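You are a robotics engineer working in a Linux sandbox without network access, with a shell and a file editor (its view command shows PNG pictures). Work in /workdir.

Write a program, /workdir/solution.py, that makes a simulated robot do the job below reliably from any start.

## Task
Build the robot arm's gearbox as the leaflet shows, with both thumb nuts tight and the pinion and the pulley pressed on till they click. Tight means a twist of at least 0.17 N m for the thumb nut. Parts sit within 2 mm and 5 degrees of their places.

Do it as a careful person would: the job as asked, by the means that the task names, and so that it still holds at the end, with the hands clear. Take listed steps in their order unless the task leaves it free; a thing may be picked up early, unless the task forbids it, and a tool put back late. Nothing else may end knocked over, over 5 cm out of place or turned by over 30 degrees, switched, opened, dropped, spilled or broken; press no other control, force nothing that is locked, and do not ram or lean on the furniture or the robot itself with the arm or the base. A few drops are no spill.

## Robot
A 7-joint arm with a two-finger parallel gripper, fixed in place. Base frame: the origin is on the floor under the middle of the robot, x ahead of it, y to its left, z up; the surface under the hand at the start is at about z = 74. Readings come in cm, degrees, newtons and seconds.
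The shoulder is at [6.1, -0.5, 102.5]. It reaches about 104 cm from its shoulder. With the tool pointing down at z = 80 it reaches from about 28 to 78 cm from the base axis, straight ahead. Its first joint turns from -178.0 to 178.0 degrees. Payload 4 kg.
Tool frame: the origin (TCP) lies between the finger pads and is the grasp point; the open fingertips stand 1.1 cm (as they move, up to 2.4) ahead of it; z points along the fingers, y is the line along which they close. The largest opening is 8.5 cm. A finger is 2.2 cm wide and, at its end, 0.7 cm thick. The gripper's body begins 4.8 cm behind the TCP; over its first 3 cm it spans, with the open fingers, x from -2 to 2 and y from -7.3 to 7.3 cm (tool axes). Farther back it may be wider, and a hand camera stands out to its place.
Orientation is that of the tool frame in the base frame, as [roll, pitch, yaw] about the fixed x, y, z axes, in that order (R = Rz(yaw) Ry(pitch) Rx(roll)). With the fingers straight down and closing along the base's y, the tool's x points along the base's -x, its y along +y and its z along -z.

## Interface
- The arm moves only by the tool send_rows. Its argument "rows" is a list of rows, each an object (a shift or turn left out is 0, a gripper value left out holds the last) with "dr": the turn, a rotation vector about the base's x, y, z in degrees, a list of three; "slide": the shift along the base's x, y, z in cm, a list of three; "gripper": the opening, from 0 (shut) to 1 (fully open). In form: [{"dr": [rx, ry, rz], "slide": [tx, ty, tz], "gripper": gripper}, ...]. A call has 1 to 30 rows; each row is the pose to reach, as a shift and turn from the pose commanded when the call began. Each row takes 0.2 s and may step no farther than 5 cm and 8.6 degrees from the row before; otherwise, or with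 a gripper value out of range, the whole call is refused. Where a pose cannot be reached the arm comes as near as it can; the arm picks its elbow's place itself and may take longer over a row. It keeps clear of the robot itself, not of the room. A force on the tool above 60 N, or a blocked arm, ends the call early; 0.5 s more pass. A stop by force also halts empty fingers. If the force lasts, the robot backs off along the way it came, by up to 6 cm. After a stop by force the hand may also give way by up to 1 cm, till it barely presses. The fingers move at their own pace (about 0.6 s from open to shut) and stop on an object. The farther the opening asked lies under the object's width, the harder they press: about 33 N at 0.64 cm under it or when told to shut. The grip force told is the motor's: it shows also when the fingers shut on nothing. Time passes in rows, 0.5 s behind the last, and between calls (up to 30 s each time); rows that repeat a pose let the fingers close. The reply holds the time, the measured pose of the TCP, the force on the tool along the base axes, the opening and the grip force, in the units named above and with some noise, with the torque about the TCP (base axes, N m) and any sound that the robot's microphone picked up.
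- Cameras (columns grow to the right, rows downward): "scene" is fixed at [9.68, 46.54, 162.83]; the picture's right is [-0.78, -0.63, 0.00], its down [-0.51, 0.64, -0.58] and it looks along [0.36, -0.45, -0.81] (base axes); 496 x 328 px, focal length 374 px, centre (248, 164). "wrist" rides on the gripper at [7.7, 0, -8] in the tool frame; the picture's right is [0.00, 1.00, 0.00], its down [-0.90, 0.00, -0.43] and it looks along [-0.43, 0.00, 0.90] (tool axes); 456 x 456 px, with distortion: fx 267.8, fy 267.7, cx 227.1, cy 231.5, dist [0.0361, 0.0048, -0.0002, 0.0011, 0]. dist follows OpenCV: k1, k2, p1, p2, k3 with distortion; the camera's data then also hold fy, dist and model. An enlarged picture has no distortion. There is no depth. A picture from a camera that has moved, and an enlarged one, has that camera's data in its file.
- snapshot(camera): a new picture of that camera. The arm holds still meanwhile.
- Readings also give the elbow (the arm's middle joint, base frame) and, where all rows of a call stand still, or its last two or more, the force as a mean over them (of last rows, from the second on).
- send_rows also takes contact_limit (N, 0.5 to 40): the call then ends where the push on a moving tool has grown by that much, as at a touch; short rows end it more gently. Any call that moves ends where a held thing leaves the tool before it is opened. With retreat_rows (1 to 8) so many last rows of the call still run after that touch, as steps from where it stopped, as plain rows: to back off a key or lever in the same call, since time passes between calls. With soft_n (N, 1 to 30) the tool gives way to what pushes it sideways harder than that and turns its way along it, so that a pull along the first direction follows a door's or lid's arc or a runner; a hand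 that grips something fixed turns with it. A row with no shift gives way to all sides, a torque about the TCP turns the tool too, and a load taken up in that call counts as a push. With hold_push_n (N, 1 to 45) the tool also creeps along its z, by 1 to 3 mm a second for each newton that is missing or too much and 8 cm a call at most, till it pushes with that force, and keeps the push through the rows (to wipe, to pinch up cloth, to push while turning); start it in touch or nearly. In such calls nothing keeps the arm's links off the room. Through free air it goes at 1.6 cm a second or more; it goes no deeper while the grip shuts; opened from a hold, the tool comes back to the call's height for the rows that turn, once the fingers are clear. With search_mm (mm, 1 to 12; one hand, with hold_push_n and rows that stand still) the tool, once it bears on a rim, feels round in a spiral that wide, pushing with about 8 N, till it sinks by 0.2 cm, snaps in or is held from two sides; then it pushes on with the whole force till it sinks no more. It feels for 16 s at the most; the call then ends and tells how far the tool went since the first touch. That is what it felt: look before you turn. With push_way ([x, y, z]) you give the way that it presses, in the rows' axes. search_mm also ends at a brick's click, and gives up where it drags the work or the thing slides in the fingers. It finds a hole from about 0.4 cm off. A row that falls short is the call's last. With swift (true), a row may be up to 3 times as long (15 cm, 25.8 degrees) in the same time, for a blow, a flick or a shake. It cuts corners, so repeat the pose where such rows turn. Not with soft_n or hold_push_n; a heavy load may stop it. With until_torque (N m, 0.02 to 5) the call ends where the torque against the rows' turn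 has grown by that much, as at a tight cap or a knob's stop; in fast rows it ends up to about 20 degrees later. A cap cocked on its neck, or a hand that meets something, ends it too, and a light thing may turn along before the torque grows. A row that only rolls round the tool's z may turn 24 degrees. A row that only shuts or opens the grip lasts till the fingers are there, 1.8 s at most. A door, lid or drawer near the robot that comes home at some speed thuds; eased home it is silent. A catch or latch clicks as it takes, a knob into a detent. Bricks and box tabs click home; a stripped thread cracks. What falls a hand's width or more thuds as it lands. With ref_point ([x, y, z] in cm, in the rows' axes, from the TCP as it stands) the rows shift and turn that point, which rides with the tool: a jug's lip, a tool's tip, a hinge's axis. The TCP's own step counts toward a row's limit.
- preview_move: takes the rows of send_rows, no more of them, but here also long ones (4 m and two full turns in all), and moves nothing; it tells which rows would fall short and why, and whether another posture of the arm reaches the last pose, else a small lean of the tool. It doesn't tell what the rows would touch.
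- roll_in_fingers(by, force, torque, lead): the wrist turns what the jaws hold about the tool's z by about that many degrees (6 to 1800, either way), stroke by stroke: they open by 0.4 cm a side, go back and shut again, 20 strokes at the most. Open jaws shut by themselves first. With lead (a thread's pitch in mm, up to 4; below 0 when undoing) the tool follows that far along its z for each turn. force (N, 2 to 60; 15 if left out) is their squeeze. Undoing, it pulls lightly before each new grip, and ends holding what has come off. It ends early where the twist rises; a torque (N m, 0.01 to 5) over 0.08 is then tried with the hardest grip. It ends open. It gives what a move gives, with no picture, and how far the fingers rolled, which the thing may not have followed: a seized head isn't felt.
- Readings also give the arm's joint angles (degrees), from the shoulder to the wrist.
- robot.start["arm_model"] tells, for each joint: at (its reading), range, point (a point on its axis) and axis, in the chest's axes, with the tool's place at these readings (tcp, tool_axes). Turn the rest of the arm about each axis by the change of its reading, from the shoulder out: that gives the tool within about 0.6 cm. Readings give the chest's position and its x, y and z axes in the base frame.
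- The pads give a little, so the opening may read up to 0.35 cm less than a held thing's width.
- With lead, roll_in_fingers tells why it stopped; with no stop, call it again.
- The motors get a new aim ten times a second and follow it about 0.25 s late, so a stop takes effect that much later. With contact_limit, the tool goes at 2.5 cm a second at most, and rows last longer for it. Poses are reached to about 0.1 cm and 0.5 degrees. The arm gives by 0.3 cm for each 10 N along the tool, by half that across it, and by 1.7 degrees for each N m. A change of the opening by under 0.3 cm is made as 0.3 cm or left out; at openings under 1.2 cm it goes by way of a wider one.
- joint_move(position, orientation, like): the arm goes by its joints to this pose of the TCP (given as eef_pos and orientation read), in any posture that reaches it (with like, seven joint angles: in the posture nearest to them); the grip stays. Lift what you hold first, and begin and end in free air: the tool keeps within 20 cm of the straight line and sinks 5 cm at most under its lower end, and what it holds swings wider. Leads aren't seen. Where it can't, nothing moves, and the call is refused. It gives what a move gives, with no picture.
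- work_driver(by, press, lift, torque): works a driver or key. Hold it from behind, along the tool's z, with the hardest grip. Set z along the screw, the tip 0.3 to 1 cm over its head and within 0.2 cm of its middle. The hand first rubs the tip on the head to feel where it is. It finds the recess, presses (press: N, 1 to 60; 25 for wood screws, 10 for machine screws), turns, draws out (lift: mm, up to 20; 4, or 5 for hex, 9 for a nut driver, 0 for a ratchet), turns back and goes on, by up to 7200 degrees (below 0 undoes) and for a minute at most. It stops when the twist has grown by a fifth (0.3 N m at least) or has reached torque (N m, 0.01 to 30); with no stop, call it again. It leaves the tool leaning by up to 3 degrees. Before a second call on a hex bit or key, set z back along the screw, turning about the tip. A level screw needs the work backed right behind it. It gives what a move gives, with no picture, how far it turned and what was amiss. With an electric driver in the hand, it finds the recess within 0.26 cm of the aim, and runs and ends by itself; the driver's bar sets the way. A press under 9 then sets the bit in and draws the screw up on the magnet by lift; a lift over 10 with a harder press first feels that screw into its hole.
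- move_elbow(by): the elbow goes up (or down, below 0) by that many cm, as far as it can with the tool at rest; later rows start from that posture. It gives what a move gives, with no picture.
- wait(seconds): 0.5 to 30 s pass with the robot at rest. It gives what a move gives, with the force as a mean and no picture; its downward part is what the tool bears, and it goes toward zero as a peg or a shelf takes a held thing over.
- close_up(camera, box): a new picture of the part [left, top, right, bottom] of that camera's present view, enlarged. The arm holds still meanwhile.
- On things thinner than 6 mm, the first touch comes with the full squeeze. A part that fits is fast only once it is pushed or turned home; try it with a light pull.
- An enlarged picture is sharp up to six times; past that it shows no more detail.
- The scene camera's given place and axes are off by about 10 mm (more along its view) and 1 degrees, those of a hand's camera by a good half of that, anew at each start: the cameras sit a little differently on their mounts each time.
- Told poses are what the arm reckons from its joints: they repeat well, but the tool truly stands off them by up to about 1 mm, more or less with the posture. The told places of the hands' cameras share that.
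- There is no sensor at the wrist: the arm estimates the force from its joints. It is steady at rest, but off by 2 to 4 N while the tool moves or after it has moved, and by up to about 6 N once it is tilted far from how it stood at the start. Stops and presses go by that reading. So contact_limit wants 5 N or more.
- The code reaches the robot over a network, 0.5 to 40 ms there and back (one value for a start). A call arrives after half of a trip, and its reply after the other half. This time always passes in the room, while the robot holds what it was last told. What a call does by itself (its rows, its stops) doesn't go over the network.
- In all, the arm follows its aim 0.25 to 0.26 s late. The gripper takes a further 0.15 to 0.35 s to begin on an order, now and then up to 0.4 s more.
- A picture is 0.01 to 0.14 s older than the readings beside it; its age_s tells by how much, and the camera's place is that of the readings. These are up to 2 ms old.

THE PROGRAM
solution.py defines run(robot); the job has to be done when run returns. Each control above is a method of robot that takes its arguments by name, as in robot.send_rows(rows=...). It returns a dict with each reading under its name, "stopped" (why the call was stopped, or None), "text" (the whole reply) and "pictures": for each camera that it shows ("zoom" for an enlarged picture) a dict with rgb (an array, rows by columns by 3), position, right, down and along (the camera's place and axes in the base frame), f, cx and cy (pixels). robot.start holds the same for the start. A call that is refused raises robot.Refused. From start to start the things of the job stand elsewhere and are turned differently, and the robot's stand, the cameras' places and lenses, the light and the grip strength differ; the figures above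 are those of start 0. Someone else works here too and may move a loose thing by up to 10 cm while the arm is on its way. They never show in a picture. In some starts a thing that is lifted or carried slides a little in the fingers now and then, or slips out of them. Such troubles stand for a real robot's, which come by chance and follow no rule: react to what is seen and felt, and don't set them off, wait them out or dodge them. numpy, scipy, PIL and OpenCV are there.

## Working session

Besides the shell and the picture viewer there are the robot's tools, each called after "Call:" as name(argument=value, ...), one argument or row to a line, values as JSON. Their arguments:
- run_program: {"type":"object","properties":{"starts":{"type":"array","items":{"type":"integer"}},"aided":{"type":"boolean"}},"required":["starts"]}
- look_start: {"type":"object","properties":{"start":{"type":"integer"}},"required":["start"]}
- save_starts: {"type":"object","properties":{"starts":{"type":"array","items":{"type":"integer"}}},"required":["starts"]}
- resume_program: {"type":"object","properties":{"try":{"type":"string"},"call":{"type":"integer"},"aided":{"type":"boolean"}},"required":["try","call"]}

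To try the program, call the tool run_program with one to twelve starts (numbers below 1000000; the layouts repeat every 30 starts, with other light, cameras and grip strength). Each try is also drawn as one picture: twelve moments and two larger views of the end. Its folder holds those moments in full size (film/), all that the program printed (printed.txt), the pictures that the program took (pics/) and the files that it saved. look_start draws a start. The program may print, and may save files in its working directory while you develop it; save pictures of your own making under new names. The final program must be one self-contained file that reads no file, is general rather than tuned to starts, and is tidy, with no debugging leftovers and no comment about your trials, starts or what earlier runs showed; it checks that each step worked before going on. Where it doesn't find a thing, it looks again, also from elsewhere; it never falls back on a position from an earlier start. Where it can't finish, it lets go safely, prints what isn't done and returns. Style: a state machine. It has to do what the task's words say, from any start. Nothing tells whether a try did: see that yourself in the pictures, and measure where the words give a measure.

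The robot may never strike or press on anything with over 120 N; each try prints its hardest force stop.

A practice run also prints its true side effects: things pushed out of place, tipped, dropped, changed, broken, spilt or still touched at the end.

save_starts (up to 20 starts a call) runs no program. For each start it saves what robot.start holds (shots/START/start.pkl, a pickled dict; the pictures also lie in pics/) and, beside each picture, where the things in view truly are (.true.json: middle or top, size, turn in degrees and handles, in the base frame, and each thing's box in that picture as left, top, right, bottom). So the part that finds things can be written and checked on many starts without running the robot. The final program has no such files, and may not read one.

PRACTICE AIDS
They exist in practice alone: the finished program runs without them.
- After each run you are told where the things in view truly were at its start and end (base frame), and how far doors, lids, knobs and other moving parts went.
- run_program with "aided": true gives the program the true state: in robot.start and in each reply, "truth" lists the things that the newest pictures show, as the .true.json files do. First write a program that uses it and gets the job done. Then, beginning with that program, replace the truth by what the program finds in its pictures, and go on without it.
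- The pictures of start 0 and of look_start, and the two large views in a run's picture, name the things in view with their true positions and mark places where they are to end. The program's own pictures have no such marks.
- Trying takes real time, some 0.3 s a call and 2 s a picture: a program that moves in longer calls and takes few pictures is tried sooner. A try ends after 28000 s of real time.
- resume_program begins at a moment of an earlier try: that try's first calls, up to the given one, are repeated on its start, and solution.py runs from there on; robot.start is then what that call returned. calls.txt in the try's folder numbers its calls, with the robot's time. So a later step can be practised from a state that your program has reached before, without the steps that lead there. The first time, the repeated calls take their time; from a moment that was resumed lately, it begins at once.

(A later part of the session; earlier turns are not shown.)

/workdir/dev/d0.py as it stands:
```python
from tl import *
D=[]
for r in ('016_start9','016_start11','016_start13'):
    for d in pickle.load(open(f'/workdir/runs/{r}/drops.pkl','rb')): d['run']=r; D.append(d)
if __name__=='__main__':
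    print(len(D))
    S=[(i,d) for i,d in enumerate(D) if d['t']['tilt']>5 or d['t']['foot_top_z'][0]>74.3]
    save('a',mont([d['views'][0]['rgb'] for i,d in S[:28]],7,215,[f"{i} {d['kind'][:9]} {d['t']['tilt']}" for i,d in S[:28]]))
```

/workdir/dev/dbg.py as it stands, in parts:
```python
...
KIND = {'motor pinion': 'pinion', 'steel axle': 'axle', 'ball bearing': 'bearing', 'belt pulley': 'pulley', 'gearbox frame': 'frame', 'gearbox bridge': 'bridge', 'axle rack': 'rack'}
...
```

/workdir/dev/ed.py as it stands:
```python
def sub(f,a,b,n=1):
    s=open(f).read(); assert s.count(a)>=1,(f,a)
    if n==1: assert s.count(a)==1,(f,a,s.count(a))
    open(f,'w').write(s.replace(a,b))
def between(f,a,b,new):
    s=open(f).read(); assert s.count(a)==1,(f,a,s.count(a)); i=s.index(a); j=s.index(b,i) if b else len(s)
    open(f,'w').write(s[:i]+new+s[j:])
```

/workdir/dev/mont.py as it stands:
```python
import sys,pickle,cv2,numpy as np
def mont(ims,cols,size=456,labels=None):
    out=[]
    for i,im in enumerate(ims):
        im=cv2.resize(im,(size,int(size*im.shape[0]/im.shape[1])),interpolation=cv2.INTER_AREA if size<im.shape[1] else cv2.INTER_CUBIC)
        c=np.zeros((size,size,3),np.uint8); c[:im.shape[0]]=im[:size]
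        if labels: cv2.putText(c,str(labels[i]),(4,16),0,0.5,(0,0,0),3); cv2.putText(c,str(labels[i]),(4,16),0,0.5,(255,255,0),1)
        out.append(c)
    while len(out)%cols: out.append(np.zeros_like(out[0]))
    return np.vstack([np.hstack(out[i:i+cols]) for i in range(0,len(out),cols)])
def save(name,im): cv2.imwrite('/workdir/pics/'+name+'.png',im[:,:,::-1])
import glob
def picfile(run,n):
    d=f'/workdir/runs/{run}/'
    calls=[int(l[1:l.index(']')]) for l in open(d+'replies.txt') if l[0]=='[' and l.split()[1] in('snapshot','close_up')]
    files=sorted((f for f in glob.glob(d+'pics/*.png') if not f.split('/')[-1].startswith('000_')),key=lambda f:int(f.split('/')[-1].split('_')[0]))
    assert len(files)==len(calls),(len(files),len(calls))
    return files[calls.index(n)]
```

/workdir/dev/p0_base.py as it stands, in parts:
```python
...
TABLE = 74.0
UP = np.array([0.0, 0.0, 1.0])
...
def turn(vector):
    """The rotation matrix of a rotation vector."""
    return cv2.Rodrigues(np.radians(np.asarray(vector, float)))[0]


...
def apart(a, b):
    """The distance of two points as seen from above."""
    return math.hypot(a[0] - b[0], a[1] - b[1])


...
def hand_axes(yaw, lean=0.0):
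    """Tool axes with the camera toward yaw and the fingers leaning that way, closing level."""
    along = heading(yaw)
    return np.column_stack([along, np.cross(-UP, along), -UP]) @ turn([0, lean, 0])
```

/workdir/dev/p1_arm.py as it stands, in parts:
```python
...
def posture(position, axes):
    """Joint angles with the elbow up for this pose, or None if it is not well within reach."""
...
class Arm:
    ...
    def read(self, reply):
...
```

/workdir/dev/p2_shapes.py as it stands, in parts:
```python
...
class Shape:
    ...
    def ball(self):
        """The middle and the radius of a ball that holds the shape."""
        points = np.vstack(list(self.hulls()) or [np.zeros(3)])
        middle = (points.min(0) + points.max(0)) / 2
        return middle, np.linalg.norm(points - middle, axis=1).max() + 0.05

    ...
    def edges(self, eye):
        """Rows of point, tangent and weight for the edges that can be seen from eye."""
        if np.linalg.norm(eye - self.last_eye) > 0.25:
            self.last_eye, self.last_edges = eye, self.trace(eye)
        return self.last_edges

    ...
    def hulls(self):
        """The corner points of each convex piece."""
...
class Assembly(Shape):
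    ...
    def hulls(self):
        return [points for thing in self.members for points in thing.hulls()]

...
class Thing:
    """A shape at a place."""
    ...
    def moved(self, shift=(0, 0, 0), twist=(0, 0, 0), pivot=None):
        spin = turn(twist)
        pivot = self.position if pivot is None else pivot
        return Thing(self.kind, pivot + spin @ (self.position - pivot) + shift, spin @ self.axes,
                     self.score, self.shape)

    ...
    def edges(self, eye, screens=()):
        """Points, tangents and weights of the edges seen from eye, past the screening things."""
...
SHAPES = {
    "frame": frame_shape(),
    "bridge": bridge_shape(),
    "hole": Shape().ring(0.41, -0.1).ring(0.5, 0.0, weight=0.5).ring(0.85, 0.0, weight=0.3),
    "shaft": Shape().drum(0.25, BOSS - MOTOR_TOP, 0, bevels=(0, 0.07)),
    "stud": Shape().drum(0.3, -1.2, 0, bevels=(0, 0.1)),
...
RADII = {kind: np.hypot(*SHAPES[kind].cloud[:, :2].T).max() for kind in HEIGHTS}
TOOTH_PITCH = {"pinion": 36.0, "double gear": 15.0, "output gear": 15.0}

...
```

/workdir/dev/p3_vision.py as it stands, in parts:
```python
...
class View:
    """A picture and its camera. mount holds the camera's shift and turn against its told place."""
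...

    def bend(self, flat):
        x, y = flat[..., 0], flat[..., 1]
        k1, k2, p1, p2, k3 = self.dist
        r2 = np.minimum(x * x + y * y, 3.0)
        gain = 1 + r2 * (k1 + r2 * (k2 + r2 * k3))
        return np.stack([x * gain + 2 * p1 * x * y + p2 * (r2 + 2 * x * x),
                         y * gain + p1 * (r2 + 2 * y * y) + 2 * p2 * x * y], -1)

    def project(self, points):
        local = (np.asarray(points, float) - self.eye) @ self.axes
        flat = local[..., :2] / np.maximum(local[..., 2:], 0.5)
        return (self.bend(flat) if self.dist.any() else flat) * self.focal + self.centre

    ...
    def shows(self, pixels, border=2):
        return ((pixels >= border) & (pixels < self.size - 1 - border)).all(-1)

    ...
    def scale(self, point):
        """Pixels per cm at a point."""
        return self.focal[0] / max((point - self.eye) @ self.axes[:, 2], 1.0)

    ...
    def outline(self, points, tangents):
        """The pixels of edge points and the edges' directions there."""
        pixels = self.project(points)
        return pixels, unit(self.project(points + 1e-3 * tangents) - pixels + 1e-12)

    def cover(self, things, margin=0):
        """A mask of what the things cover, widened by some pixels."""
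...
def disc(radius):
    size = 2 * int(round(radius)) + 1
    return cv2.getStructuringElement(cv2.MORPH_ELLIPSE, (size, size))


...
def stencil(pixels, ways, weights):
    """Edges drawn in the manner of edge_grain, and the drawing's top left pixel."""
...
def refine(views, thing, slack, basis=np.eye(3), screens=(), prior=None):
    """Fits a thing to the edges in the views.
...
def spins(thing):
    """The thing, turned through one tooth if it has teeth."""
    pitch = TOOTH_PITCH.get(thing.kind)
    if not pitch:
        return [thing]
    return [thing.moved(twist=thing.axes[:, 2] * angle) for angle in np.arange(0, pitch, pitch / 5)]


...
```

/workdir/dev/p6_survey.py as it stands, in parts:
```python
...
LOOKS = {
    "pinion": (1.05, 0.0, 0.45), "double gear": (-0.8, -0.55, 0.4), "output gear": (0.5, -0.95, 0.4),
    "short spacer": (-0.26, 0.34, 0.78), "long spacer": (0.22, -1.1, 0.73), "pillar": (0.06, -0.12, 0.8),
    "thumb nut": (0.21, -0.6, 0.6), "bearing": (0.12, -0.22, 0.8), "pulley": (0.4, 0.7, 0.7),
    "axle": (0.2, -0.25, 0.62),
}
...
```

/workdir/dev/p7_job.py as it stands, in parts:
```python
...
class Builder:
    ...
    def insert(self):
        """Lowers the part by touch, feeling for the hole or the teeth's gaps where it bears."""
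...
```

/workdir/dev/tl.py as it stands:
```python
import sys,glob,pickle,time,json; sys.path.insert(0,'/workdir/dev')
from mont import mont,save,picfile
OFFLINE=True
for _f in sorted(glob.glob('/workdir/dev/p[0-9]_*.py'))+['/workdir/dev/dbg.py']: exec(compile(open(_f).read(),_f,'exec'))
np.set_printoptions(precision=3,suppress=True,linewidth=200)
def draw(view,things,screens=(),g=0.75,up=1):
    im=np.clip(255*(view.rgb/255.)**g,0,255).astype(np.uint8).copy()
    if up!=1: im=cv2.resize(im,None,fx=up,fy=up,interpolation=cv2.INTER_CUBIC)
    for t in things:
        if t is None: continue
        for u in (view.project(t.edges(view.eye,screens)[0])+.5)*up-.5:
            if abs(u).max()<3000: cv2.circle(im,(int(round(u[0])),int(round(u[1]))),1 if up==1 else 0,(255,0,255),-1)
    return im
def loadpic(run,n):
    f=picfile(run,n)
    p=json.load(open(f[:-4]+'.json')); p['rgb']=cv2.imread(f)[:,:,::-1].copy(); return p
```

View /workdir/pics/a.png

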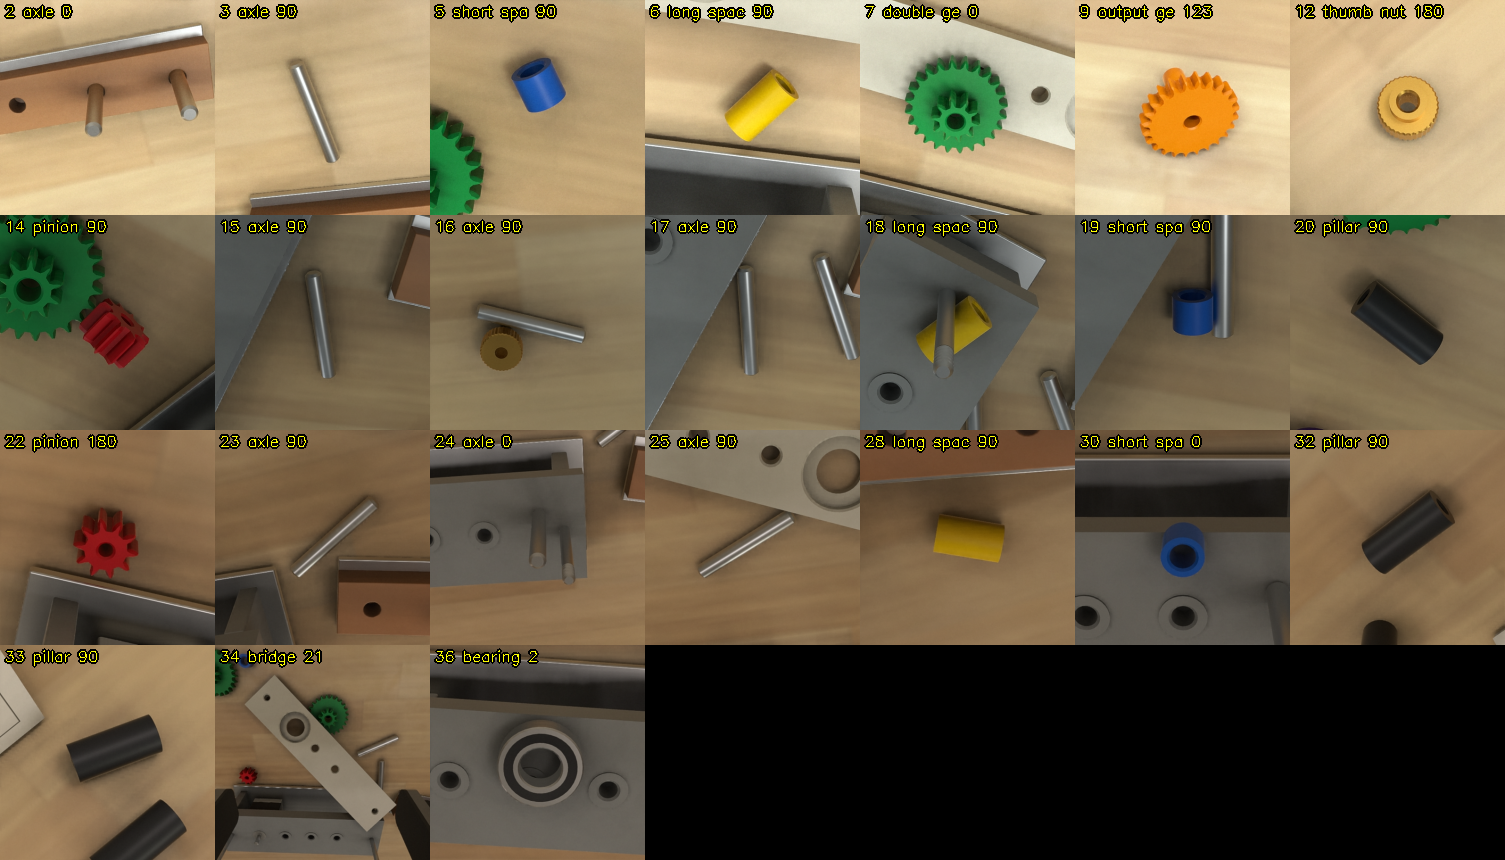

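```bash
cd /workdir/dev; cat > k1.py <<'E'
from tl import *
for out in (28,35,42,50,58,66,74,82):
    row=[]
    for way in (0,30,60,90,120,150,180):
        ok=[l for l in range(-52,57,4) if all(posture(np.array([6.1+out,0,z]),hand_axes(way,l)) is not None for z in (76.5,80.5))]
        segs=[];
        for l in ok:
            if segs and l-segs[-1][1]==4: segs[-1][1]=l
            else: segs.append([l,l])
        row.append(' '.join(f'{a}..{b}' for a,b in segs).ljust(12))
    print(out,'|'.join(row))
E
python k1.py; grep -h "joints allow" /workdir/runs/016_start11/replies.txt | head -1 | cut -c300-900; grep -h "joint angles" /workdir/runs/016_start11/replies.txt | sed 's/.*joint angles: \(\[[^]]*\]\).*/\1/' | awk 'NR>95 && NR<150' | tr '\n' ' '
```

```text
28 -52..0      |-52..0      |-52..8      |-52..16     |-52..-52 -8..16|0..0        |            
35 -52..4      |-52..8      |-52..24     |-52..32     |-24..28     |-8..4       |            
42 -52..8      |-52..16     |-52..32     |-52..52     |-40..56     |-16..8      |            
50 -40..16     |-44..24     |-52..48     |-52..56     |-52..56     |-24..12     |            
58 -24..20     |-28..28     |-44..56     |-52..56     |-52..44     |-28..28     |            
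66 -8..28      |-12..36     |-20..56     |-52..56     |-52..20     |-36..12     |            
74 8..32       |8..40       |12..56      |            |-52..-12    |-40..-8     |            
82 20..40      |24..48      |            |            |            |-48..-24    |            

[33.3, 79.5, 87.6, 83.4, 100.7, -89.0, -127.6] [33.3, 77.3, 89.8, 82.5, 102.6, -91.6, -128.2] [53.3, 69.9, 102.4, 89.0, 110.5, -102.2, -159.5] [53.2, 69.9, 102.4, 89.0, 110.5, -102.2, -159.5] [65.8, 49.1, 117.8, 91.3, 120.9, -100.6, -126.0] [43.8, 64.8, 95.4, 72.3, 113.0, -102.1, -138.1] [37.8, 37.1, 78.1, 126.1, 94.5, -74.1, -54.6] [49.0, 49.9, 74.6, 79.5, 132.3, -85.0, -57.1] [41.8, 76.2, 81.8, 36.5, 103.6, -88.4, -170.6] [42.8, 79.1, 80.2, 40.3, 102.2, -84.2, -165.3] [43.1, 80.5, 79.7, 41.1, 101.7, -82.7, -164.8] [43.1, 80.5, 79.7, 41.1, 101.7, -82.7, -164.8] [42.6, 78.2, 80.2, 39.6, 102.9, -85.1, -165.8] [60.7, 64.2, 94.6, 87.9, 112.7, -87.3, -159.6] [60.6, 64.3, 94.5, 87.7, 112.8, -87.5, -159.8] [59.4, 48.6, 95.9, 66.8, 118.2, -96.8, -143.7] [48.4, 69.1, 109.8, 53.6, 96.1, -109.4, -175.3] [48.4, 69.1, 109.8, 53.6, 96.1, -109.4, -175.3] [48.3, 68.6, 109.8, 53.2, 96.3, -109.8, -175.0] [19.3, 74.8, 95.8, 107.0, 106.3, -91.1, -121.5] [19.0, 78.0, 92.8, 108.5, 102.4, -88.9, -119.9] [19.0, 79.3, 91.0, 109.0, 100.6, -87.6, -119.7] [19.0, 79.3, 91.0, 109.0, 100.6, -87.6, -119.7] [19.3, 76.6, 93.8, 108.0, 104.1, -89.5, -120.5] [62.9, 70.2, 106.3, 101.3, 113.1, -101.3, -156.4] [62.8, 70.2, 106.3, 101.3, 113.0, -101.3, -156.4] [78.4, 46.9, 124.8, 99.5, 126.8, -99.3, -121.3] [56.6, 65.2, 97.8, 102.1, 115.9, -91.9, -121.4] [71.5, 111.5, 153.0, 124.0, 104.6, -117.3, -175.3] [59.1, 91.0, 135.2, 114.0, 107.0, -117.5, -175.5] [59.2, 91.0, 135.3, 114.1, 107.0, -117.5, -175.4] [59.1, 87.0, 136.5, 111.2, 110.0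, -117.6, -175.4] [43.7, 76.3, 93.6, 59.0, 99.8, -100.3, -149.2] [45.0, 80.5, 92.5, 62.9, 97.0, -96.5, -140.4] [45.2, 82.5, 91.0, 63.9, 95.9, -94.1, -140.0] [45.2, 82.5, 91.0, 63.9, 95.9, -94.1, -140.0] [44.9, 79.8, 91.7, 62.7, 97.9, -96.1, -140.7] [60.3, 68.4, 100.8, 86.6, 111.0, -101.1, -148.8] [60.3, 68.4, 100.8, 86.6, 111.0, -101.1, -148.8] [53.8, 53.5, 104.9, 66.9, 110.1, -103.0, -141.2] [42.1, 72.8, 89.5, 43.9, 102.4, -101.9, -155.2] [85.3, 84.4, 104.5, 111.4, 86.8, -63.8, -158.6] [77.0, 89.7, 116.6, 99.4, 92.1, -82.9, -175.3] [77.0, 89.6, 116.5, 99.4, 92.0, -82.9, -175.2] [76.5, 86.7, 118.7, 97.5, 94.7, -84.7, -175.2] [76.5, 86.7, 118.7, 97.5, 94.7, -84.7, -175.2] [76.5, 86.7, 118.7, 97.5, 94.7, -84.7, -175.2] [75.0, 85.3, 122.8, 95.2, 95.6, -88.8, -175.1] [50.9, 72.7, 92.9, 109.5, 123.3, -84.7, -82.5] [49.0, 77.0, 90.3, 109.6, 118.8, -85.5, -90.1] [48.2, 78.2, 88.3, 109.8, 116.9, -84.5, -90.2] [48.3, 78.1, 88.5, 109.7, 117.0, -84.5, -90.3] [48.6, 75.7, 91.3, 109.1, 120.2, -86.7, -90.2] [61.5, 64.0, 96.7, 98.8, 122.7, -107.3, -159.4] 
```

```bash
cd /workdir/dev; mkdir -p bak1; cp p*.py bak1/; cat >> p6_survey.py <<'E'


# ---------------------------------------------------------------- parts that have fallen

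SYMMETRIC = ("pinion", "axle", "short spacer", "long spacer", "pillar", "bearing")


def tint(tone, kind):
    """How well each pixel has the kind's colour, from 0 to 1."""
    red, green, blue = np.moveaxis(tone, -1, 0)
    colour = GREYS.get(kind) or LOOKS[kind][:2]
    off = np.hypot(red - green - colour[0], blue - green - colour[1]) / (0.16 + 0.36 * math.hypot(*colour))
    dark = np.clip((np.percentile(green, 70) - green) / 0.6, 0, 1) if kind == "pillar" else 1
    return np.float32(np.exp(-off ** 2) * dark)


GREYS = {"axle": (0.02, -0.03), "pillar": (0.02, -0.04), "bearing": (0.04, -0.06), "bridge": (0.03, -0.08)}


def attitudes(kind):
    """The ways in which a part may have come to rest, coarsely."""
    if kind == "bridge":
        return [turn(UP * yaw) @ turn([0, pitch, 0]) for yaw in range(0, 180, 4) for pitch in range(-30, 31, 10)]
    tilts = (0, 20, 45, 70, 90) + (kind not in SYMMETRIC) * (120, 140, 160, 180)
    step = 6 if kind == "axle" else 15
    return [turn(UP * yaw) @ turn([0, tilt, 0]) for tilt in tilts
            for yaw in np.linspace(0, 360, 1 + round(360 * math.sin(math.radians(tilt)) / step), endpoint=False)]


def silhouette(view, thing, radius):
    """A drawing, round the thing's middle, of its outline's grain and of its inside against its surroundings."""
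    mask = np.zeros((2 * radius + 1,) * 2, np.uint8)
    for points in thing.hulls():
        pixels = np.int32(16 * (view.project(points) - view.project(thing.middle) + radius))
        cv2.fillConvexPoly(mask, cv2.convexHull(pixels), 1, shift=4)
    mask = np.float32(cv2.erode(mask, np.ones((2, 2))) + mask) / 2
    gx, gy = (cv2.Sobel(cv2.GaussianBlur(mask, (0, 0), 0.6), cv2.CV_32F, k, 1 - k) for k in (1, 0))
    slope, around = np.hypot(gx, gy) + 1e-6, cv2.dilate(mask, disc(3)) - mask
    grain = np.dstack([gy * gy - gx * gx, -2 * gx * gy]) / slope[..., None] / slope.sum()
    return np.dstack([grain, mask / mask.sum() - around / around.sum()])


def match_in_space(views, guesses, reach, scale, known):
    """Slides guesses with one middle through space; gives the one whose silhouette fits all views best."""
    middle, kind, layers = guesses[0].middle, guesses[0].kind, []
    grid = np.stack(np.meshgrid(*[np.arange(-r, r + 1e-6, 1 / scale) for r in reach]), -1).reshape(-1, 3) + middle
    grid = grid[grid[:, 2] > TABLE + 0.2]
    radius = math.ceil(1.15 * scale * guesses[0].shape.ball[1]) + 4
    for view in views:
        view = view.shrunk(max(view.scale(middle) / scale, 1))
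        fresh = ~view.cover([thing for thing in known if thing.kind == kind])
        clues = np.dstack([view.grain(1), tint(view.tone, kind)]) * fresh[..., None]
        for thing in known:
            pixels = view.project(thing.edges(view.eye, [other for other in known if other is not thing])[0])
            for pixel in pixels[view.shows(pixels, 0)].round().astype(int):
                clues[max(pixel[1] - 1, 0):pixel[1] + 2, max(pixel[0] - 1, 0):pixel[0] + 2, :2] = 0
        column, row = np.clip(view.project(grid).round().astype(int), 0, view.size - 1).T
        layers.append((view, np.pad(clues, [(radius, radius)] * 2 + [(0, 0)]), row * view.size[0] + column))
    best = None
    for guess in guesses:
        scores = sum(cv2.matchTemplate(clues, silhouette(view, guess, radius), cv2.TM_CCORR).ravel()[cells]
                     for view, clues, cells in layers) / len(views)
        if best is None or scores.max() > best.score:
            best = guess.moved(grid[scores.argmax()] - middle)
            best.score = scores.max()
    return best
E
python - <<'E'
exec(open('/workdir/dev/ed.py').read())
sub('/workdir/dev/p3_vision.py','''    def bend(self, flat):''','''    def shrunk(self, factor):
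        """The same view with fewer pixels."""
        view = copy.copy(self)
        view.size = np.round(self.size / factor).astype(int)
        view.rgb, view.tone = (cv2.resize(image, tuple(view.size), interpolation=cv2.INTER_AREA)
                               for image in (self.rgb, self.tone))
        share = view.size / self.size
        view.focal, view.centre, view.grains = self.focal * share, (self.centre + 0.5) * share - 0.5, {}
        return view

    def bend(self, flat):''')
E
cat > f1.py <<'E'
from d0 import *
def known_of(d):
    box=Thing('frame',*d['box']); K=[box]
    for t in d['truth']:
        k=KIND.get(t['name'],t['name'])
        if t is d['t'] or t['centre']==d['t']['centre']: continue
        if k in SHAPES and k not in('frame','leaflet') and t['tilt']<3:
            K.append(Thing(k,[*t['centre'][:2],t['foot_top_z'][0]],turn(UP*t['yaw'])))
    return K
if __name__=='__main__':
    ims=[];lab=[]
    rng=np.random.default_rng(0)
    for i,d in enumerate(D):
        if len(sys.argv)>1 and str(i) not in sys.argv[1:]: continue
        V=[View(p,d['mount']) for p in d['views']]; kind=d['kind']; K=known_of(d)
        c=np.array(d['t']['centre']); p=c+rng.uniform(-1,1,3)*[1.5,1.5,1]
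        K=[t for t in K if apart(t.middle,p)<t.shape.ball[1]+8]
        t0=time.time(); r=SHAPES[kind].ball[1]
        G=[Thing(kind,p-a@SHAPES[kind].ball[0],a) for a in attitudes(kind)]
        sc=float(np.clip(14/r,4 if kind=='bridge' else 6.5,10))
        b=match_in_space(V,G,(3,3,2.5),sc,K); t1=time.time()
        G=[b.moved(twist=b.axes@[u,v,0] if kind!='bridge' else b.axes@[2*u,v,0]/2,pivot=b.middle) for u in range(-12,13,4) for v in range(-12,13,4)]
        f=match_in_space(V,G,(.4,.4,.6),2*sc,K)
        print(i,kind,d['t']['tilt'],'|',round(b.tilt),b.middle-c,round(b.score,2),'|',round(f.tilt),f.middle-c,round(f.score,2),'%.1f %.1f'%(t1-t0,time.time()-t1))
E
python f1.py
```

```text
0 pinion 0 | 0 [ 0.12   0.022 -0.006] 1.03 | 0 [ 0.071  0.024 -0.105] 1.03 0.7 0.8
1 axle 0 | 45 [ 1.55   3.94  -1.521] 0.61 | 53 [ 1.15   4.155 -2.121] 0.5 1.5 0.9
2 axle 0 | 90 [ 2.397  1.842 -2.413] 0.83 | 94 [ 2.305  1.904 -2.244] 0.85 1.4 0.9
3 axle 90 | 90 [0.151 0.101 0.044] 1.13 | 90 [ 0.059  0.086 -0.095] 1.11 1.5 0.9
4 double gear 0 | 0 [ 0.072  0.062 -0.041] 1.24 | 6 [ 0.134  0.124 -0.179] 1.14 1.0 0.9
5 short spacer 90 | 90 [ 0.127  0.09  -0.017] 1.05 | 90 [0.127 0.09  0.033] 1.09 0.6 0.7
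6 long spacer 90 | 90 [ 0.1    0.058 -0.154] 1.03 | 90 [0.008 0.069 0.017] 1.18 0.7 0.9
7 double gear 0 | 20 [ 0.027 -0.18  -0.206] 1.14 | 9 [ 0.088 -0.119 -0.19 ] 1.02 1.1 1.0
8 short spacer 0 | 0 [ 0.046  0.051 -0.106] 1.22 | 0 [0.096 0.051 0.094] 1.22 0.5 0.6
9 output gear 123 | 120 [ 0.135  0.172 -0.199] 0.9 | 124 [ 0.043  0.003 -0.107] 0.88 1.1 0.9
10 pillar 0 | 0 [0.098 0.094 0.048] 1.26 | 0 [0.071 0.066 0.044] 1.3 0.6 0.7
11 pillar 0 | 0 [ 0.048  0.056 -0.049] 1.22 | 0 [0.021 0.028 0.096] 1.26 0.5 0.6
12 thumb nut 180 | 160 [ 0.158 -0.032 -0.032] 1.3 | 156 [ 0.158 -0.032  0.018] 1.29 0.9 0.7
13 bearing 0 | 20 [0.046 0.02  0.216] 1.14 | 20 [0.047 0.154 0.217] 1.11 0.5 0.6
14 pinion 90 | 90 [ 0.093 -0.075 -0.108] 1.09 | 94 [ 0.044 -0.023 -0.005] 1.13 0.6 0.8
15 axle 90 | 90 [-0.137  0.028 -0.1  ] 1.01 | 94 [0.002 0.089 0.069] 1.09 1.3 0.8
16 axle 90 | 90 [ 0.06   0.152 -0.08 ] 0.99 | 86 [ 0.044  0.059 -0.141] 1.09 1.4 0.8
17 axle 90 | 90 [ 0.064  0.129 -0.152] 1.0 | 82 [0.049 0.114 0.017] 1.08 1.3 0.8
18 long spacer 90 | 90 [ 0.106  0.063 -0.029] 1.05 | 94 [0.015 0.023 0.039] 1.17 0.7 0.8
19 short spacer 90 | 70 [-0.011 -0.008  0.204] 0.84 | 62 [-0.011 -0.108 -0.046] 0.83 0.5 0.8
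20 pillar 90 | 90 [ 0.141 -0.031 -0.041] 1.38 | 90 [ 0.113 -0.058  0.03 ] 1.41 0.6 0.7
21 thumb nut 0 | 0 [ 0.041  0.096 -0.056] 1.17 | 4 [ 0.041  0.046 -0.056] 1.16 1.1 0.9
22 pinion 180 | 0 [-0.088  0.032 -0.06 ] 0.95 | 0 [-0.037 -0.017 -0.008] 0.99 0.7 0.9
23 axle 90 | 90 [-0.03   0.003 -0.107] 1.04 | 90 [ 0.032 -0.013 -0.092] 1.18 1.6 1.0
24 axle 0 | 0 [-0.102  0.825  1.192] 0.31 | 0 [-0.117  0.81   1.361] 0.36 1.5 0.9
25 axle 90 | 90 [ 0.006  0.13  -0.125] 1.05 | 86 [-0.009  0.038 -0.11 ] 1.2 1.6 0.9
26 double gear 0 | 20 [-0.115  0.111 -0.138] 1.36 | 11 [-0.13  -0.135  0.031] 1.21 0.9 0.8
27 short spacer 0 | 0 [-0.008 -0.012 -0.028] 1.22 | 0 [-0.058 -0.012  0.022] 1.22 0.6 0.7
28 long spacer 90 | 90 [-0.069 -0.035 -0.022] 1.23 | 90 [-0.058 -0.075 -0.056] 1.29 0.6 0.8
29 double gear 0 | 20 [-0.165  0.152 -0.35 ] 1.2 | 11 [-0.104 -0.017 -0.18 ] 1.1 1.0 0.9
30 short spacer 0 | 0 [-0.118  0.004 -0.071] 1.11 | 0 [-0.068  0.004 -0.071] 1.18 0.6 0.7
31 output gear 0 | 0 [ 0.091  0.136 -0.355] 1.05 | 6 [ 0.076 -0.11  -0.186] 0.94 1.0 0.9
32 pillar 90 | 90 [-0.031 -0.092 -0.379] 1.43 | 90 [-0.058 -0.045 -0.011] 1.58 0.5 0.7
33 pillar 90 | 90 [-0.096 -0.08   0.243] 1.44 | 90 [-0.049 -0.033  0.015] 1.54 0.5 0.6
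34 bridge 21 | 10 [-0.094 -0.229  0.032] 0.84 | 20 [ 0.256  0.121 -0.193] 1.01 4.7 2.0
35 thumb nut 0 | 0 [ 0.017  0.028 -0.238] 1.2 | 14 [-0.133  0.028  0.062] 1.15 0.9 0.8
36 bearing 2 | 45 [-0.104 -0.033  0.133] 0.54 | 37 [-0.037 -0.099 -0.2  ] 0.65 0.6 0.7
```

```bash
cd /workdir/dev; python - <<'E'
import sys; sys.path.insert(0,'/workdir/dev')
from d0 import *
I=[1,2,24,36,19,13]
save('a',mont([D[i]['views'][k]['rgb'] for k in range(3) for i in I],6,250,[f"{i}" for k in range(3) for i in I]))
E
```

```text
(no output)
```

View /workdir/pics/a.png

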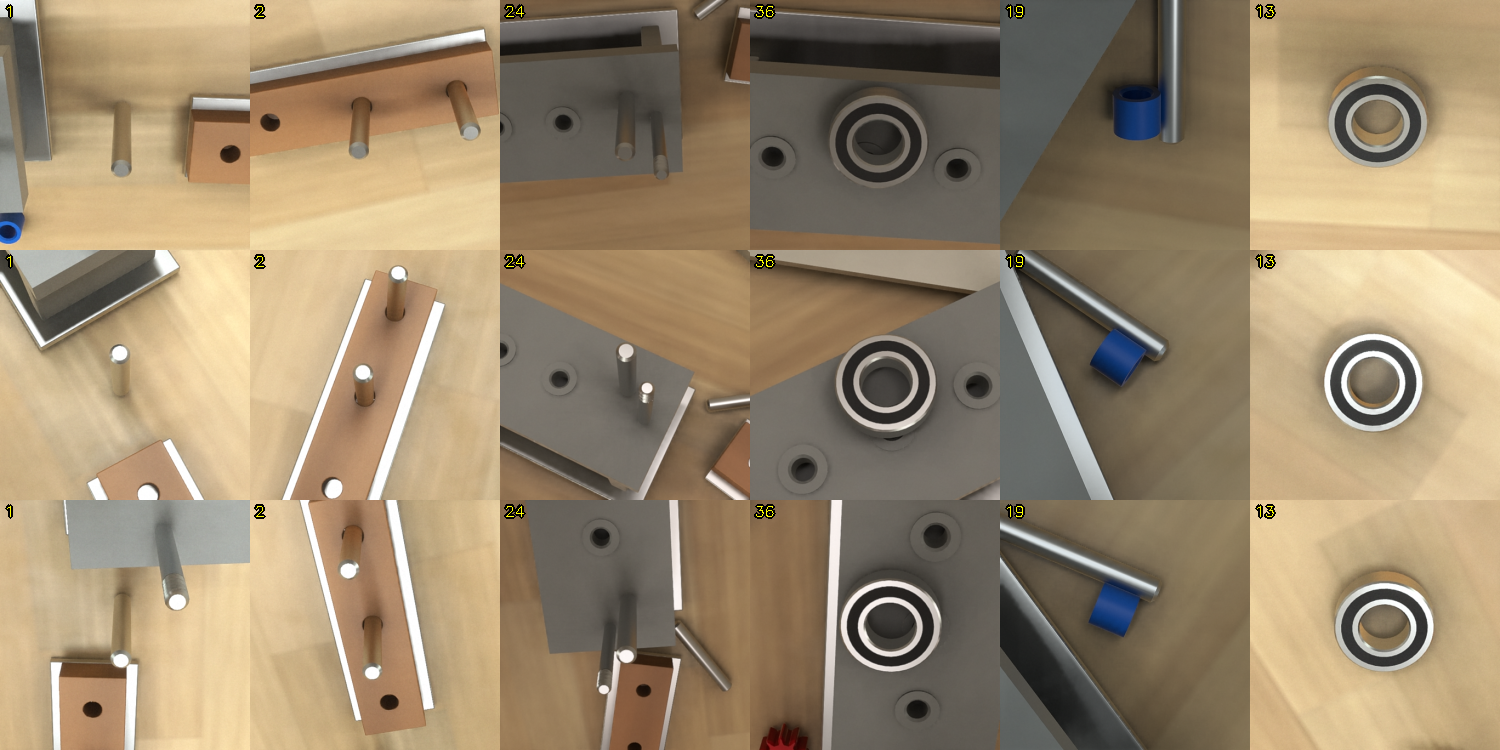

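```bash
cd /workdir/dev; python - <<'E'
exec(open('/workdir/dev/ed.py').read())
between('p6_survey.py','# ---------------------------------------------------------------- parts that have fallen',None,'''# ---------------------------------------------------------------- parts that have fallen

# The colours of the parts that take a tinge from the table while they stand on it.
GREYS = {"axle": (0.02, -0.03), "pillar": (0.02, -0.04), "bearing": (0.04, -0.06), "bridge": (0.03, -0.08)}


def tint(tone, kind):
    """How well each pixel has the kind's colour, from 0 to 1."""
    red, green, blue = np.moveaxis(tone, -1, 0)
    colour = GREYS.get(kind) or LOOKS[kind][:2]
    off = np.hypot(red - green - colour[0], blue - green - colour[1]) / (0.16 + 0.36 * math.hypot(*colour))
    dark = np.clip((np.percentile(green, 70) - green) / 0.6, 0, 1) if kind == "pillar" else 1
    return np.float32(np.exp(-off ** 2) * dark)


def silhouette(view, thing, radius):
    """A drawing round the thing's middle: its outline's grain, and its inside against its surroundings."""
    mask = np.zeros((2 * radius + 1,) * 2, np.uint8)
    for points in thing.hulls():
        pixels = np.int32(16 * (view.project(points) - view.project(thing.middle) + radius))
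        cv2.fillConvexPoly(mask, cv2.convexHull(pixels), 1, shift=4)
    mask = np.float32(cv2.erode(mask, disc(1)) + mask) / 2
    gx, gy = (cv2.Sobel(cv2.GaussianBlur(mask, (0, 0), 0.5), cv2.CV_32F, k, 1 - k) for k in (1, 0))
    slope, around = np.hypot(gx, gy) + 1e-6, cv2.dilate(mask, disc(3)) - mask
    grain = np.dstack([gy * gy - gx * gx, -2 * gx * gy]) / slope[..., None] / slope.sum()
    return np.dstack([grain, mask / mask.sum() - around / around.sum()])


def line_drawing(view, thing, radius):
    """The same with all edges in place of the outline."""
    drawing, (points, tangents, weights) = silhouette(view, thing, radius), thing.edges(view.eye)
    pixels, ways = view.outline(points, tangents)
    edges, (left, top) = stencil(np.clip(pixels - view.project(thing.middle) + radius, 0, 2 * radius), ways, weights)
    drawing *= np.float32([0, 0, 0.1 if thing.kind in GREYS else 0.4])
    drawing[top:top + edges.shape[0], left:left + edges.shape[1], :2] = edges
    return drawing


def match_in_space(views, guesses, reach, scale, draw, known):
    """Slides guesses with one middle through space; gives the one that fits all views best.

    The views are brought to scale pixels a cm, and what the known things explain is left out.
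    """
    middle, kind, layers, best = guesses[0].middle, guesses[0].kind, [], None
    grid = np.stack(np.meshgrid(*[np.arange(-r, r + 1e-6, 1 / scale, np.float32) for r in reach]), -1)
    grid = grid[grid[..., 2] > TABLE + 0.2 - middle[2]] + middle
    radius = math.ceil(1.15 * scale * guesses[0].shape.ball[1]) + 4
    for view in views:
        view = view.shrunk(max(view.scale(middle) / scale, 1))
        clues = np.dstack([view.grain(1), tint(view.tone, kind)])
        clues[view.cover([thing for thing in known if thing.kind == kind])] = 0
        for thing in known:
            pixels = view.project(thing.edges(view.eye, [other for other in known if other is not thing])[0])
            for column, row in pixels[view.shows(pixels, 1)].round().astype(int):
                clues[row - 1:row + 2, column - 1:column + 2, :2] = 0
        column, row = np.clip(view.project(grid).round().astype(int), 0, view.size - 1).T
        layers.append((view, np.pad(clues, [(radius, radius)] * 2 + [(0, 0)]), row * view.size[0] + column))
    for guess in guesses:
        scores = sum(cv2.matchTemplate(clues, draw(view, guess, radius), cv2.TM_CCORR).ravel()[cells]
                     for view, clues, cells in layers) / len(views)
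        if best is None or scores.max() > best.score:
            best = guess.moved(grid[scores.argmax()] - middle)
            best.score = scores.max()
    return best


def find_fallen(views, kind, point, known):
    """The part near a point, whichever way it lies, with its likeness as its score."""
    def posed(yaw, tilt):
        axes = turn(UP * yaw) @ turn([0, tilt, 0])
        return Thing(kind, point - axes @ SHAPES[kind].ball[0], axes)

    def spun(thing):
        return [guess.moved(thing.middle - guess.middle) for guess in spins(thing)]

    if kind == "bridge":
        guesses = [posed(yaw, tilt) for yaw in range(0, 180, 4) for tilt in range(-30, 31, 10)]
    else:
        guesses = [posed(yaw, tilt) for tilt in (20, 45, 70, 90, 120, 140)[:4 if kind in SYMMETRIC else 6]
                   for yaw in np.arange(0, 360, (6 if kind == "axle" else 15) / math.sin(math.radians(tilt)))]
    scale = 4.0 if kind == "bridge" else np.clip(14 / SHAPES[kind].ball[1], 6.5, 10)
    rough = match_in_space(views, guesses, (3, 3, 2.5), scale, silhouette, known)
    rough = match_in_space(views, [rough.moved(twist=rough.axes @ [a, b, 0], pivot=rough.middle)
                                   for a in range(-12, 13, 4) for b in range(-12, 13, 4)],
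                           (0.4, 0.4, 0.6), 2 * scale, silhouette, known)
    flips = [rough] + [rough.moved(twist=rough.axes @ twist, pivot=rough.middle)
                       for twist in ([180, 0, 0], [0, 180, 0], [0, 0, 180])[:3 if kind == "bridge" else kind not in SYMMETRIC]]
    fits = [(match_in_space(views, spun(guess), (0.3, 0.3, 0.6), 20, line_drawing, known), 10) for guess in flips]
    if kind != "bridge":
        fits += [(match_in_space(views, spun(posed(0, tilt)), (3, 3, 2.5), 14, line_drawing, known), 0.5)
                 for tilt in (0, 180)[:1 if kind in SYMMETRIC else 2]]
    found = []
    for thing, slack in fits:
        first = thing.score
        for _ in range(2):
            thing = refine(views, thing, (1, 1, 1, slack, slack, 10), screens=known)
        found.append((thing, first))
    return rough, found
''')
sub('p2_shapes.py','TOOTH_PITCH = {','SYMMETRIC = ("pinion", "axle", "short spacer", "long spacer", "pillar", "bearing")\nTOOTH_PITCH = {')
E
cat > f2.py <<'E'
from f1 import *
rng=np.random.default_rng(0); out=[]
for i,d in enumerate(D):
    c=np.array(d['t']['centre']); p=c+rng.uniform(-1,1,3)*[1.5,1.5,1]
    if len(sys.argv)>1 and str(i) not in sys.argv[1:]: continue
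    V=[View(q,d['mount']) for q in d['views']]; kind=d['kind']; K=known_of(d)
    K=[t for t in K if apart(t.middle,p)<t.shape.ball[1]+8]
    t0=time.time(); rough,F=find_fallen(V,kind,p,K)
    print(i,kind,d['t']['tilt'],'r%.2f'%rough.score,' | '.join('%d d%.2f m%.2f s%.2f'%(t.tilt,np.linalg.norm(t.middle-c),m,t.score) for t,m in F),'%.1fs'%(time.time()-t0),flush=True)
E
python f2.py
```

```text
0 pinion 0 r0.92 48 d0.54 m0.34 s0.20 | 0 d0.12 m0.69 s0.40 1.4s
1 axle 0 r0.50 80 d4.70 m0.23 s0.31 | 1 d0.24 m0.49 s0.15 2.4s
2 axle 0 r0.83 84 d3.68 m0.17 s0.23 | 0 d0.10 m0.60 s0.61 2.4s
3 axle 90 r1.12 93 d0.19 m0.64 s0.44 | 0 d2.78 m0.08 s0.07 2.5s
4 double gear 0 r1.05 9 d0.15 m0.46 s0.17 | 169 d0.27 m0.38 s0.18 | 0 d0.06 m0.49 s0.32 | 179 d0.26 m0.33 s0.17 3.1s
5 short spacer 90 r1.08 90 d0.12 m0.78 s0.69 | 0 d0.25 m0.49 s0.20 1.4s
6 long spacer 90 r1.15 89 d0.08 m0.80 s0.69 | 0 d0.94 m0.25 s0.15 1.9s
7 double gear 0 r1.05 8 d0.18 m0.44 s0.17 | 169 d0.22 m0.37 s0.15 | 0 d0.05 m0.44 s0.30 | 179 d0.14 m0.35 s0.19 3.8s
8 short spacer 0 r1.17 0 d0.08 m0.97 s0.68 | 0 d0.08 m0.98 s0.69 1.1s
9 output gear 123 r0.89 123 d0.13 m0.44 s0.27 | 55 d0.12 m0.11 s0.15 | 0 d2.86 m0.17 s0.13 | 179 d2.71 m0.11 s0.10 2.8s
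10 pillar 0 r1.11 8 d0.23 m0.73 s0.38 | 0 d0.15 m0.88 s0.60 1.6s
11 pillar 0 r1.09 6 d0.27 m0.72 s0.37 | 0 d0.14 m0.88 s0.51 1.5s
12 thumb nut 180 r1.27 31 d0.32 m0.79 s0.29 | 147 d0.22 m0.66 s0.27 | 0 d0.55 m0.99 s0.37 | 179 d0.12 m0.87 s0.44 2.0s
13 bearing 0 r1.08 16 d0.32 m0.74 s0.36 | 0 d0.10 m0.93 s0.66 1.4s
14 pinion 90 r1.12 88 d0.03 m0.49 s0.33 | 0 d0.95 m0.15 s0.12 2.0s
15 axle 90 r1.11 90 d0.15 m0.60 s0.42 | 0 d2.44 m0.18 s0.09 2.8s
16 axle 90 r1.08 89 d0.03 m0.59 s0.59 | 0 d2.84 m0.22 s0.12 2.6s
17 axle 90 r1.09 83 d0.10 m0.53 s0.39 | 0 d5.66 m0.11 s0.17 2.4s
18 long spacer 90 r1.15 90 d0.05 m0.83 s0.49 | 0 d0.90 m0.31 s0.15 1.8s
19 short spacer 90 r0.83 60 d0.37 m0.58 s0.24 | 0 d0.43 m0.39 s0.17 1.5s
20 pillar 90 r1.43 90 d0.10 m0.80 s0.69 | 0 d1.36 m0.18 s0.11 1.4s
21 thumb nut 0 r1.14 0 d0.06 m0.92 s0.45 | 173 d0.44 m0.62 s0.24 | 0 d0.06 m0.97 s0.45 | 178 d0.36 m0.69 s0.22 2.3s
22 pinion 180 r0.95 2 d0.07 m0.67 s0.41 | 0 d0.06 m0.60 s0.42 1.8s
23 axle 90 r1.17 94 d0.13 m0.57 s0.38 | 0 d4.59 m0.26 s0.14 2.7s
24 axle 0 r0.30 58 d3.81 m0.12 s0.13 | 0 d0.27 m0.40 s0.36 2.8s
25 axle 90 r1.18 94 d0.13 m0.58 s0.39 | 0 d1.64 m0.17 s0.15 2.8s
26 double gear 0 r1.22 8 d0.10 m0.48 s0.15 | 173 d0.15 m0.38 s0.14 | 0 d0.11 m0.44 s0.28 | 179 d0.10 m0.35 s0.17 2.5s
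27 short spacer 0 r1.19 0 d0.08 m0.98 s0.77 | 0 d0.08 m0.98 s0.77 1.5s
28 long spacer 90 r1.29 90 d0.12 m0.87 s0.56 | 1 d0.63 m0.31 s0.18 1.6s
29 double gear 0 r1.08 7 d0.12 m0.48 s0.15 | 169 d0.17 m0.41 s0.16 | 0 d0.34 m0.40 s0.17 | 179 d0.18 m0.36 s0.13 3.6s
30 short spacer 0 r1.08 0 d0.09 m0.85 s0.66 | 0 d0.09 m0.85 s0.66 1.8s
31 output gear 0 r0.94 7 d0.19 m0.62 s0.29 | 169 d0.85 m0.18 s0.12 | 0 d0.17 m0.57 s0.44 | 179 d1.16 m0.15 s0.11 2.9s
32 pillar 90 r1.56 89 d0.12 m0.81 s0.65 | 0 d1.33 m0.15 s0.10 1.3s
33 pillar 90 r1.55 90 d0.08 m0.80 s0.56 | 0 d1.24 m0.19 s0.12 1.2s
34 bridge 21 r1.00 21 d0.11 m0.77 s0.72 | 158 d0.11 m0.72 s0.70 | 158 d0.12 m0.49 s0.51 | 21 d0.12 m0.39 s0.39 8.5s
35 thumb nut 0 r1.14 6 d0.13 m0.88 s0.47 | 171 d0.48 m0.55 s0.26 | 0 d0.08 m1.01 s0.50 | 177 d0.43 m0.71 s0.29 1.7s
36 bearing 2 r0.65 36 d0.29 m0.55 s0.21 | 2 d0.08 m0.70 s0.81 1.8s
```

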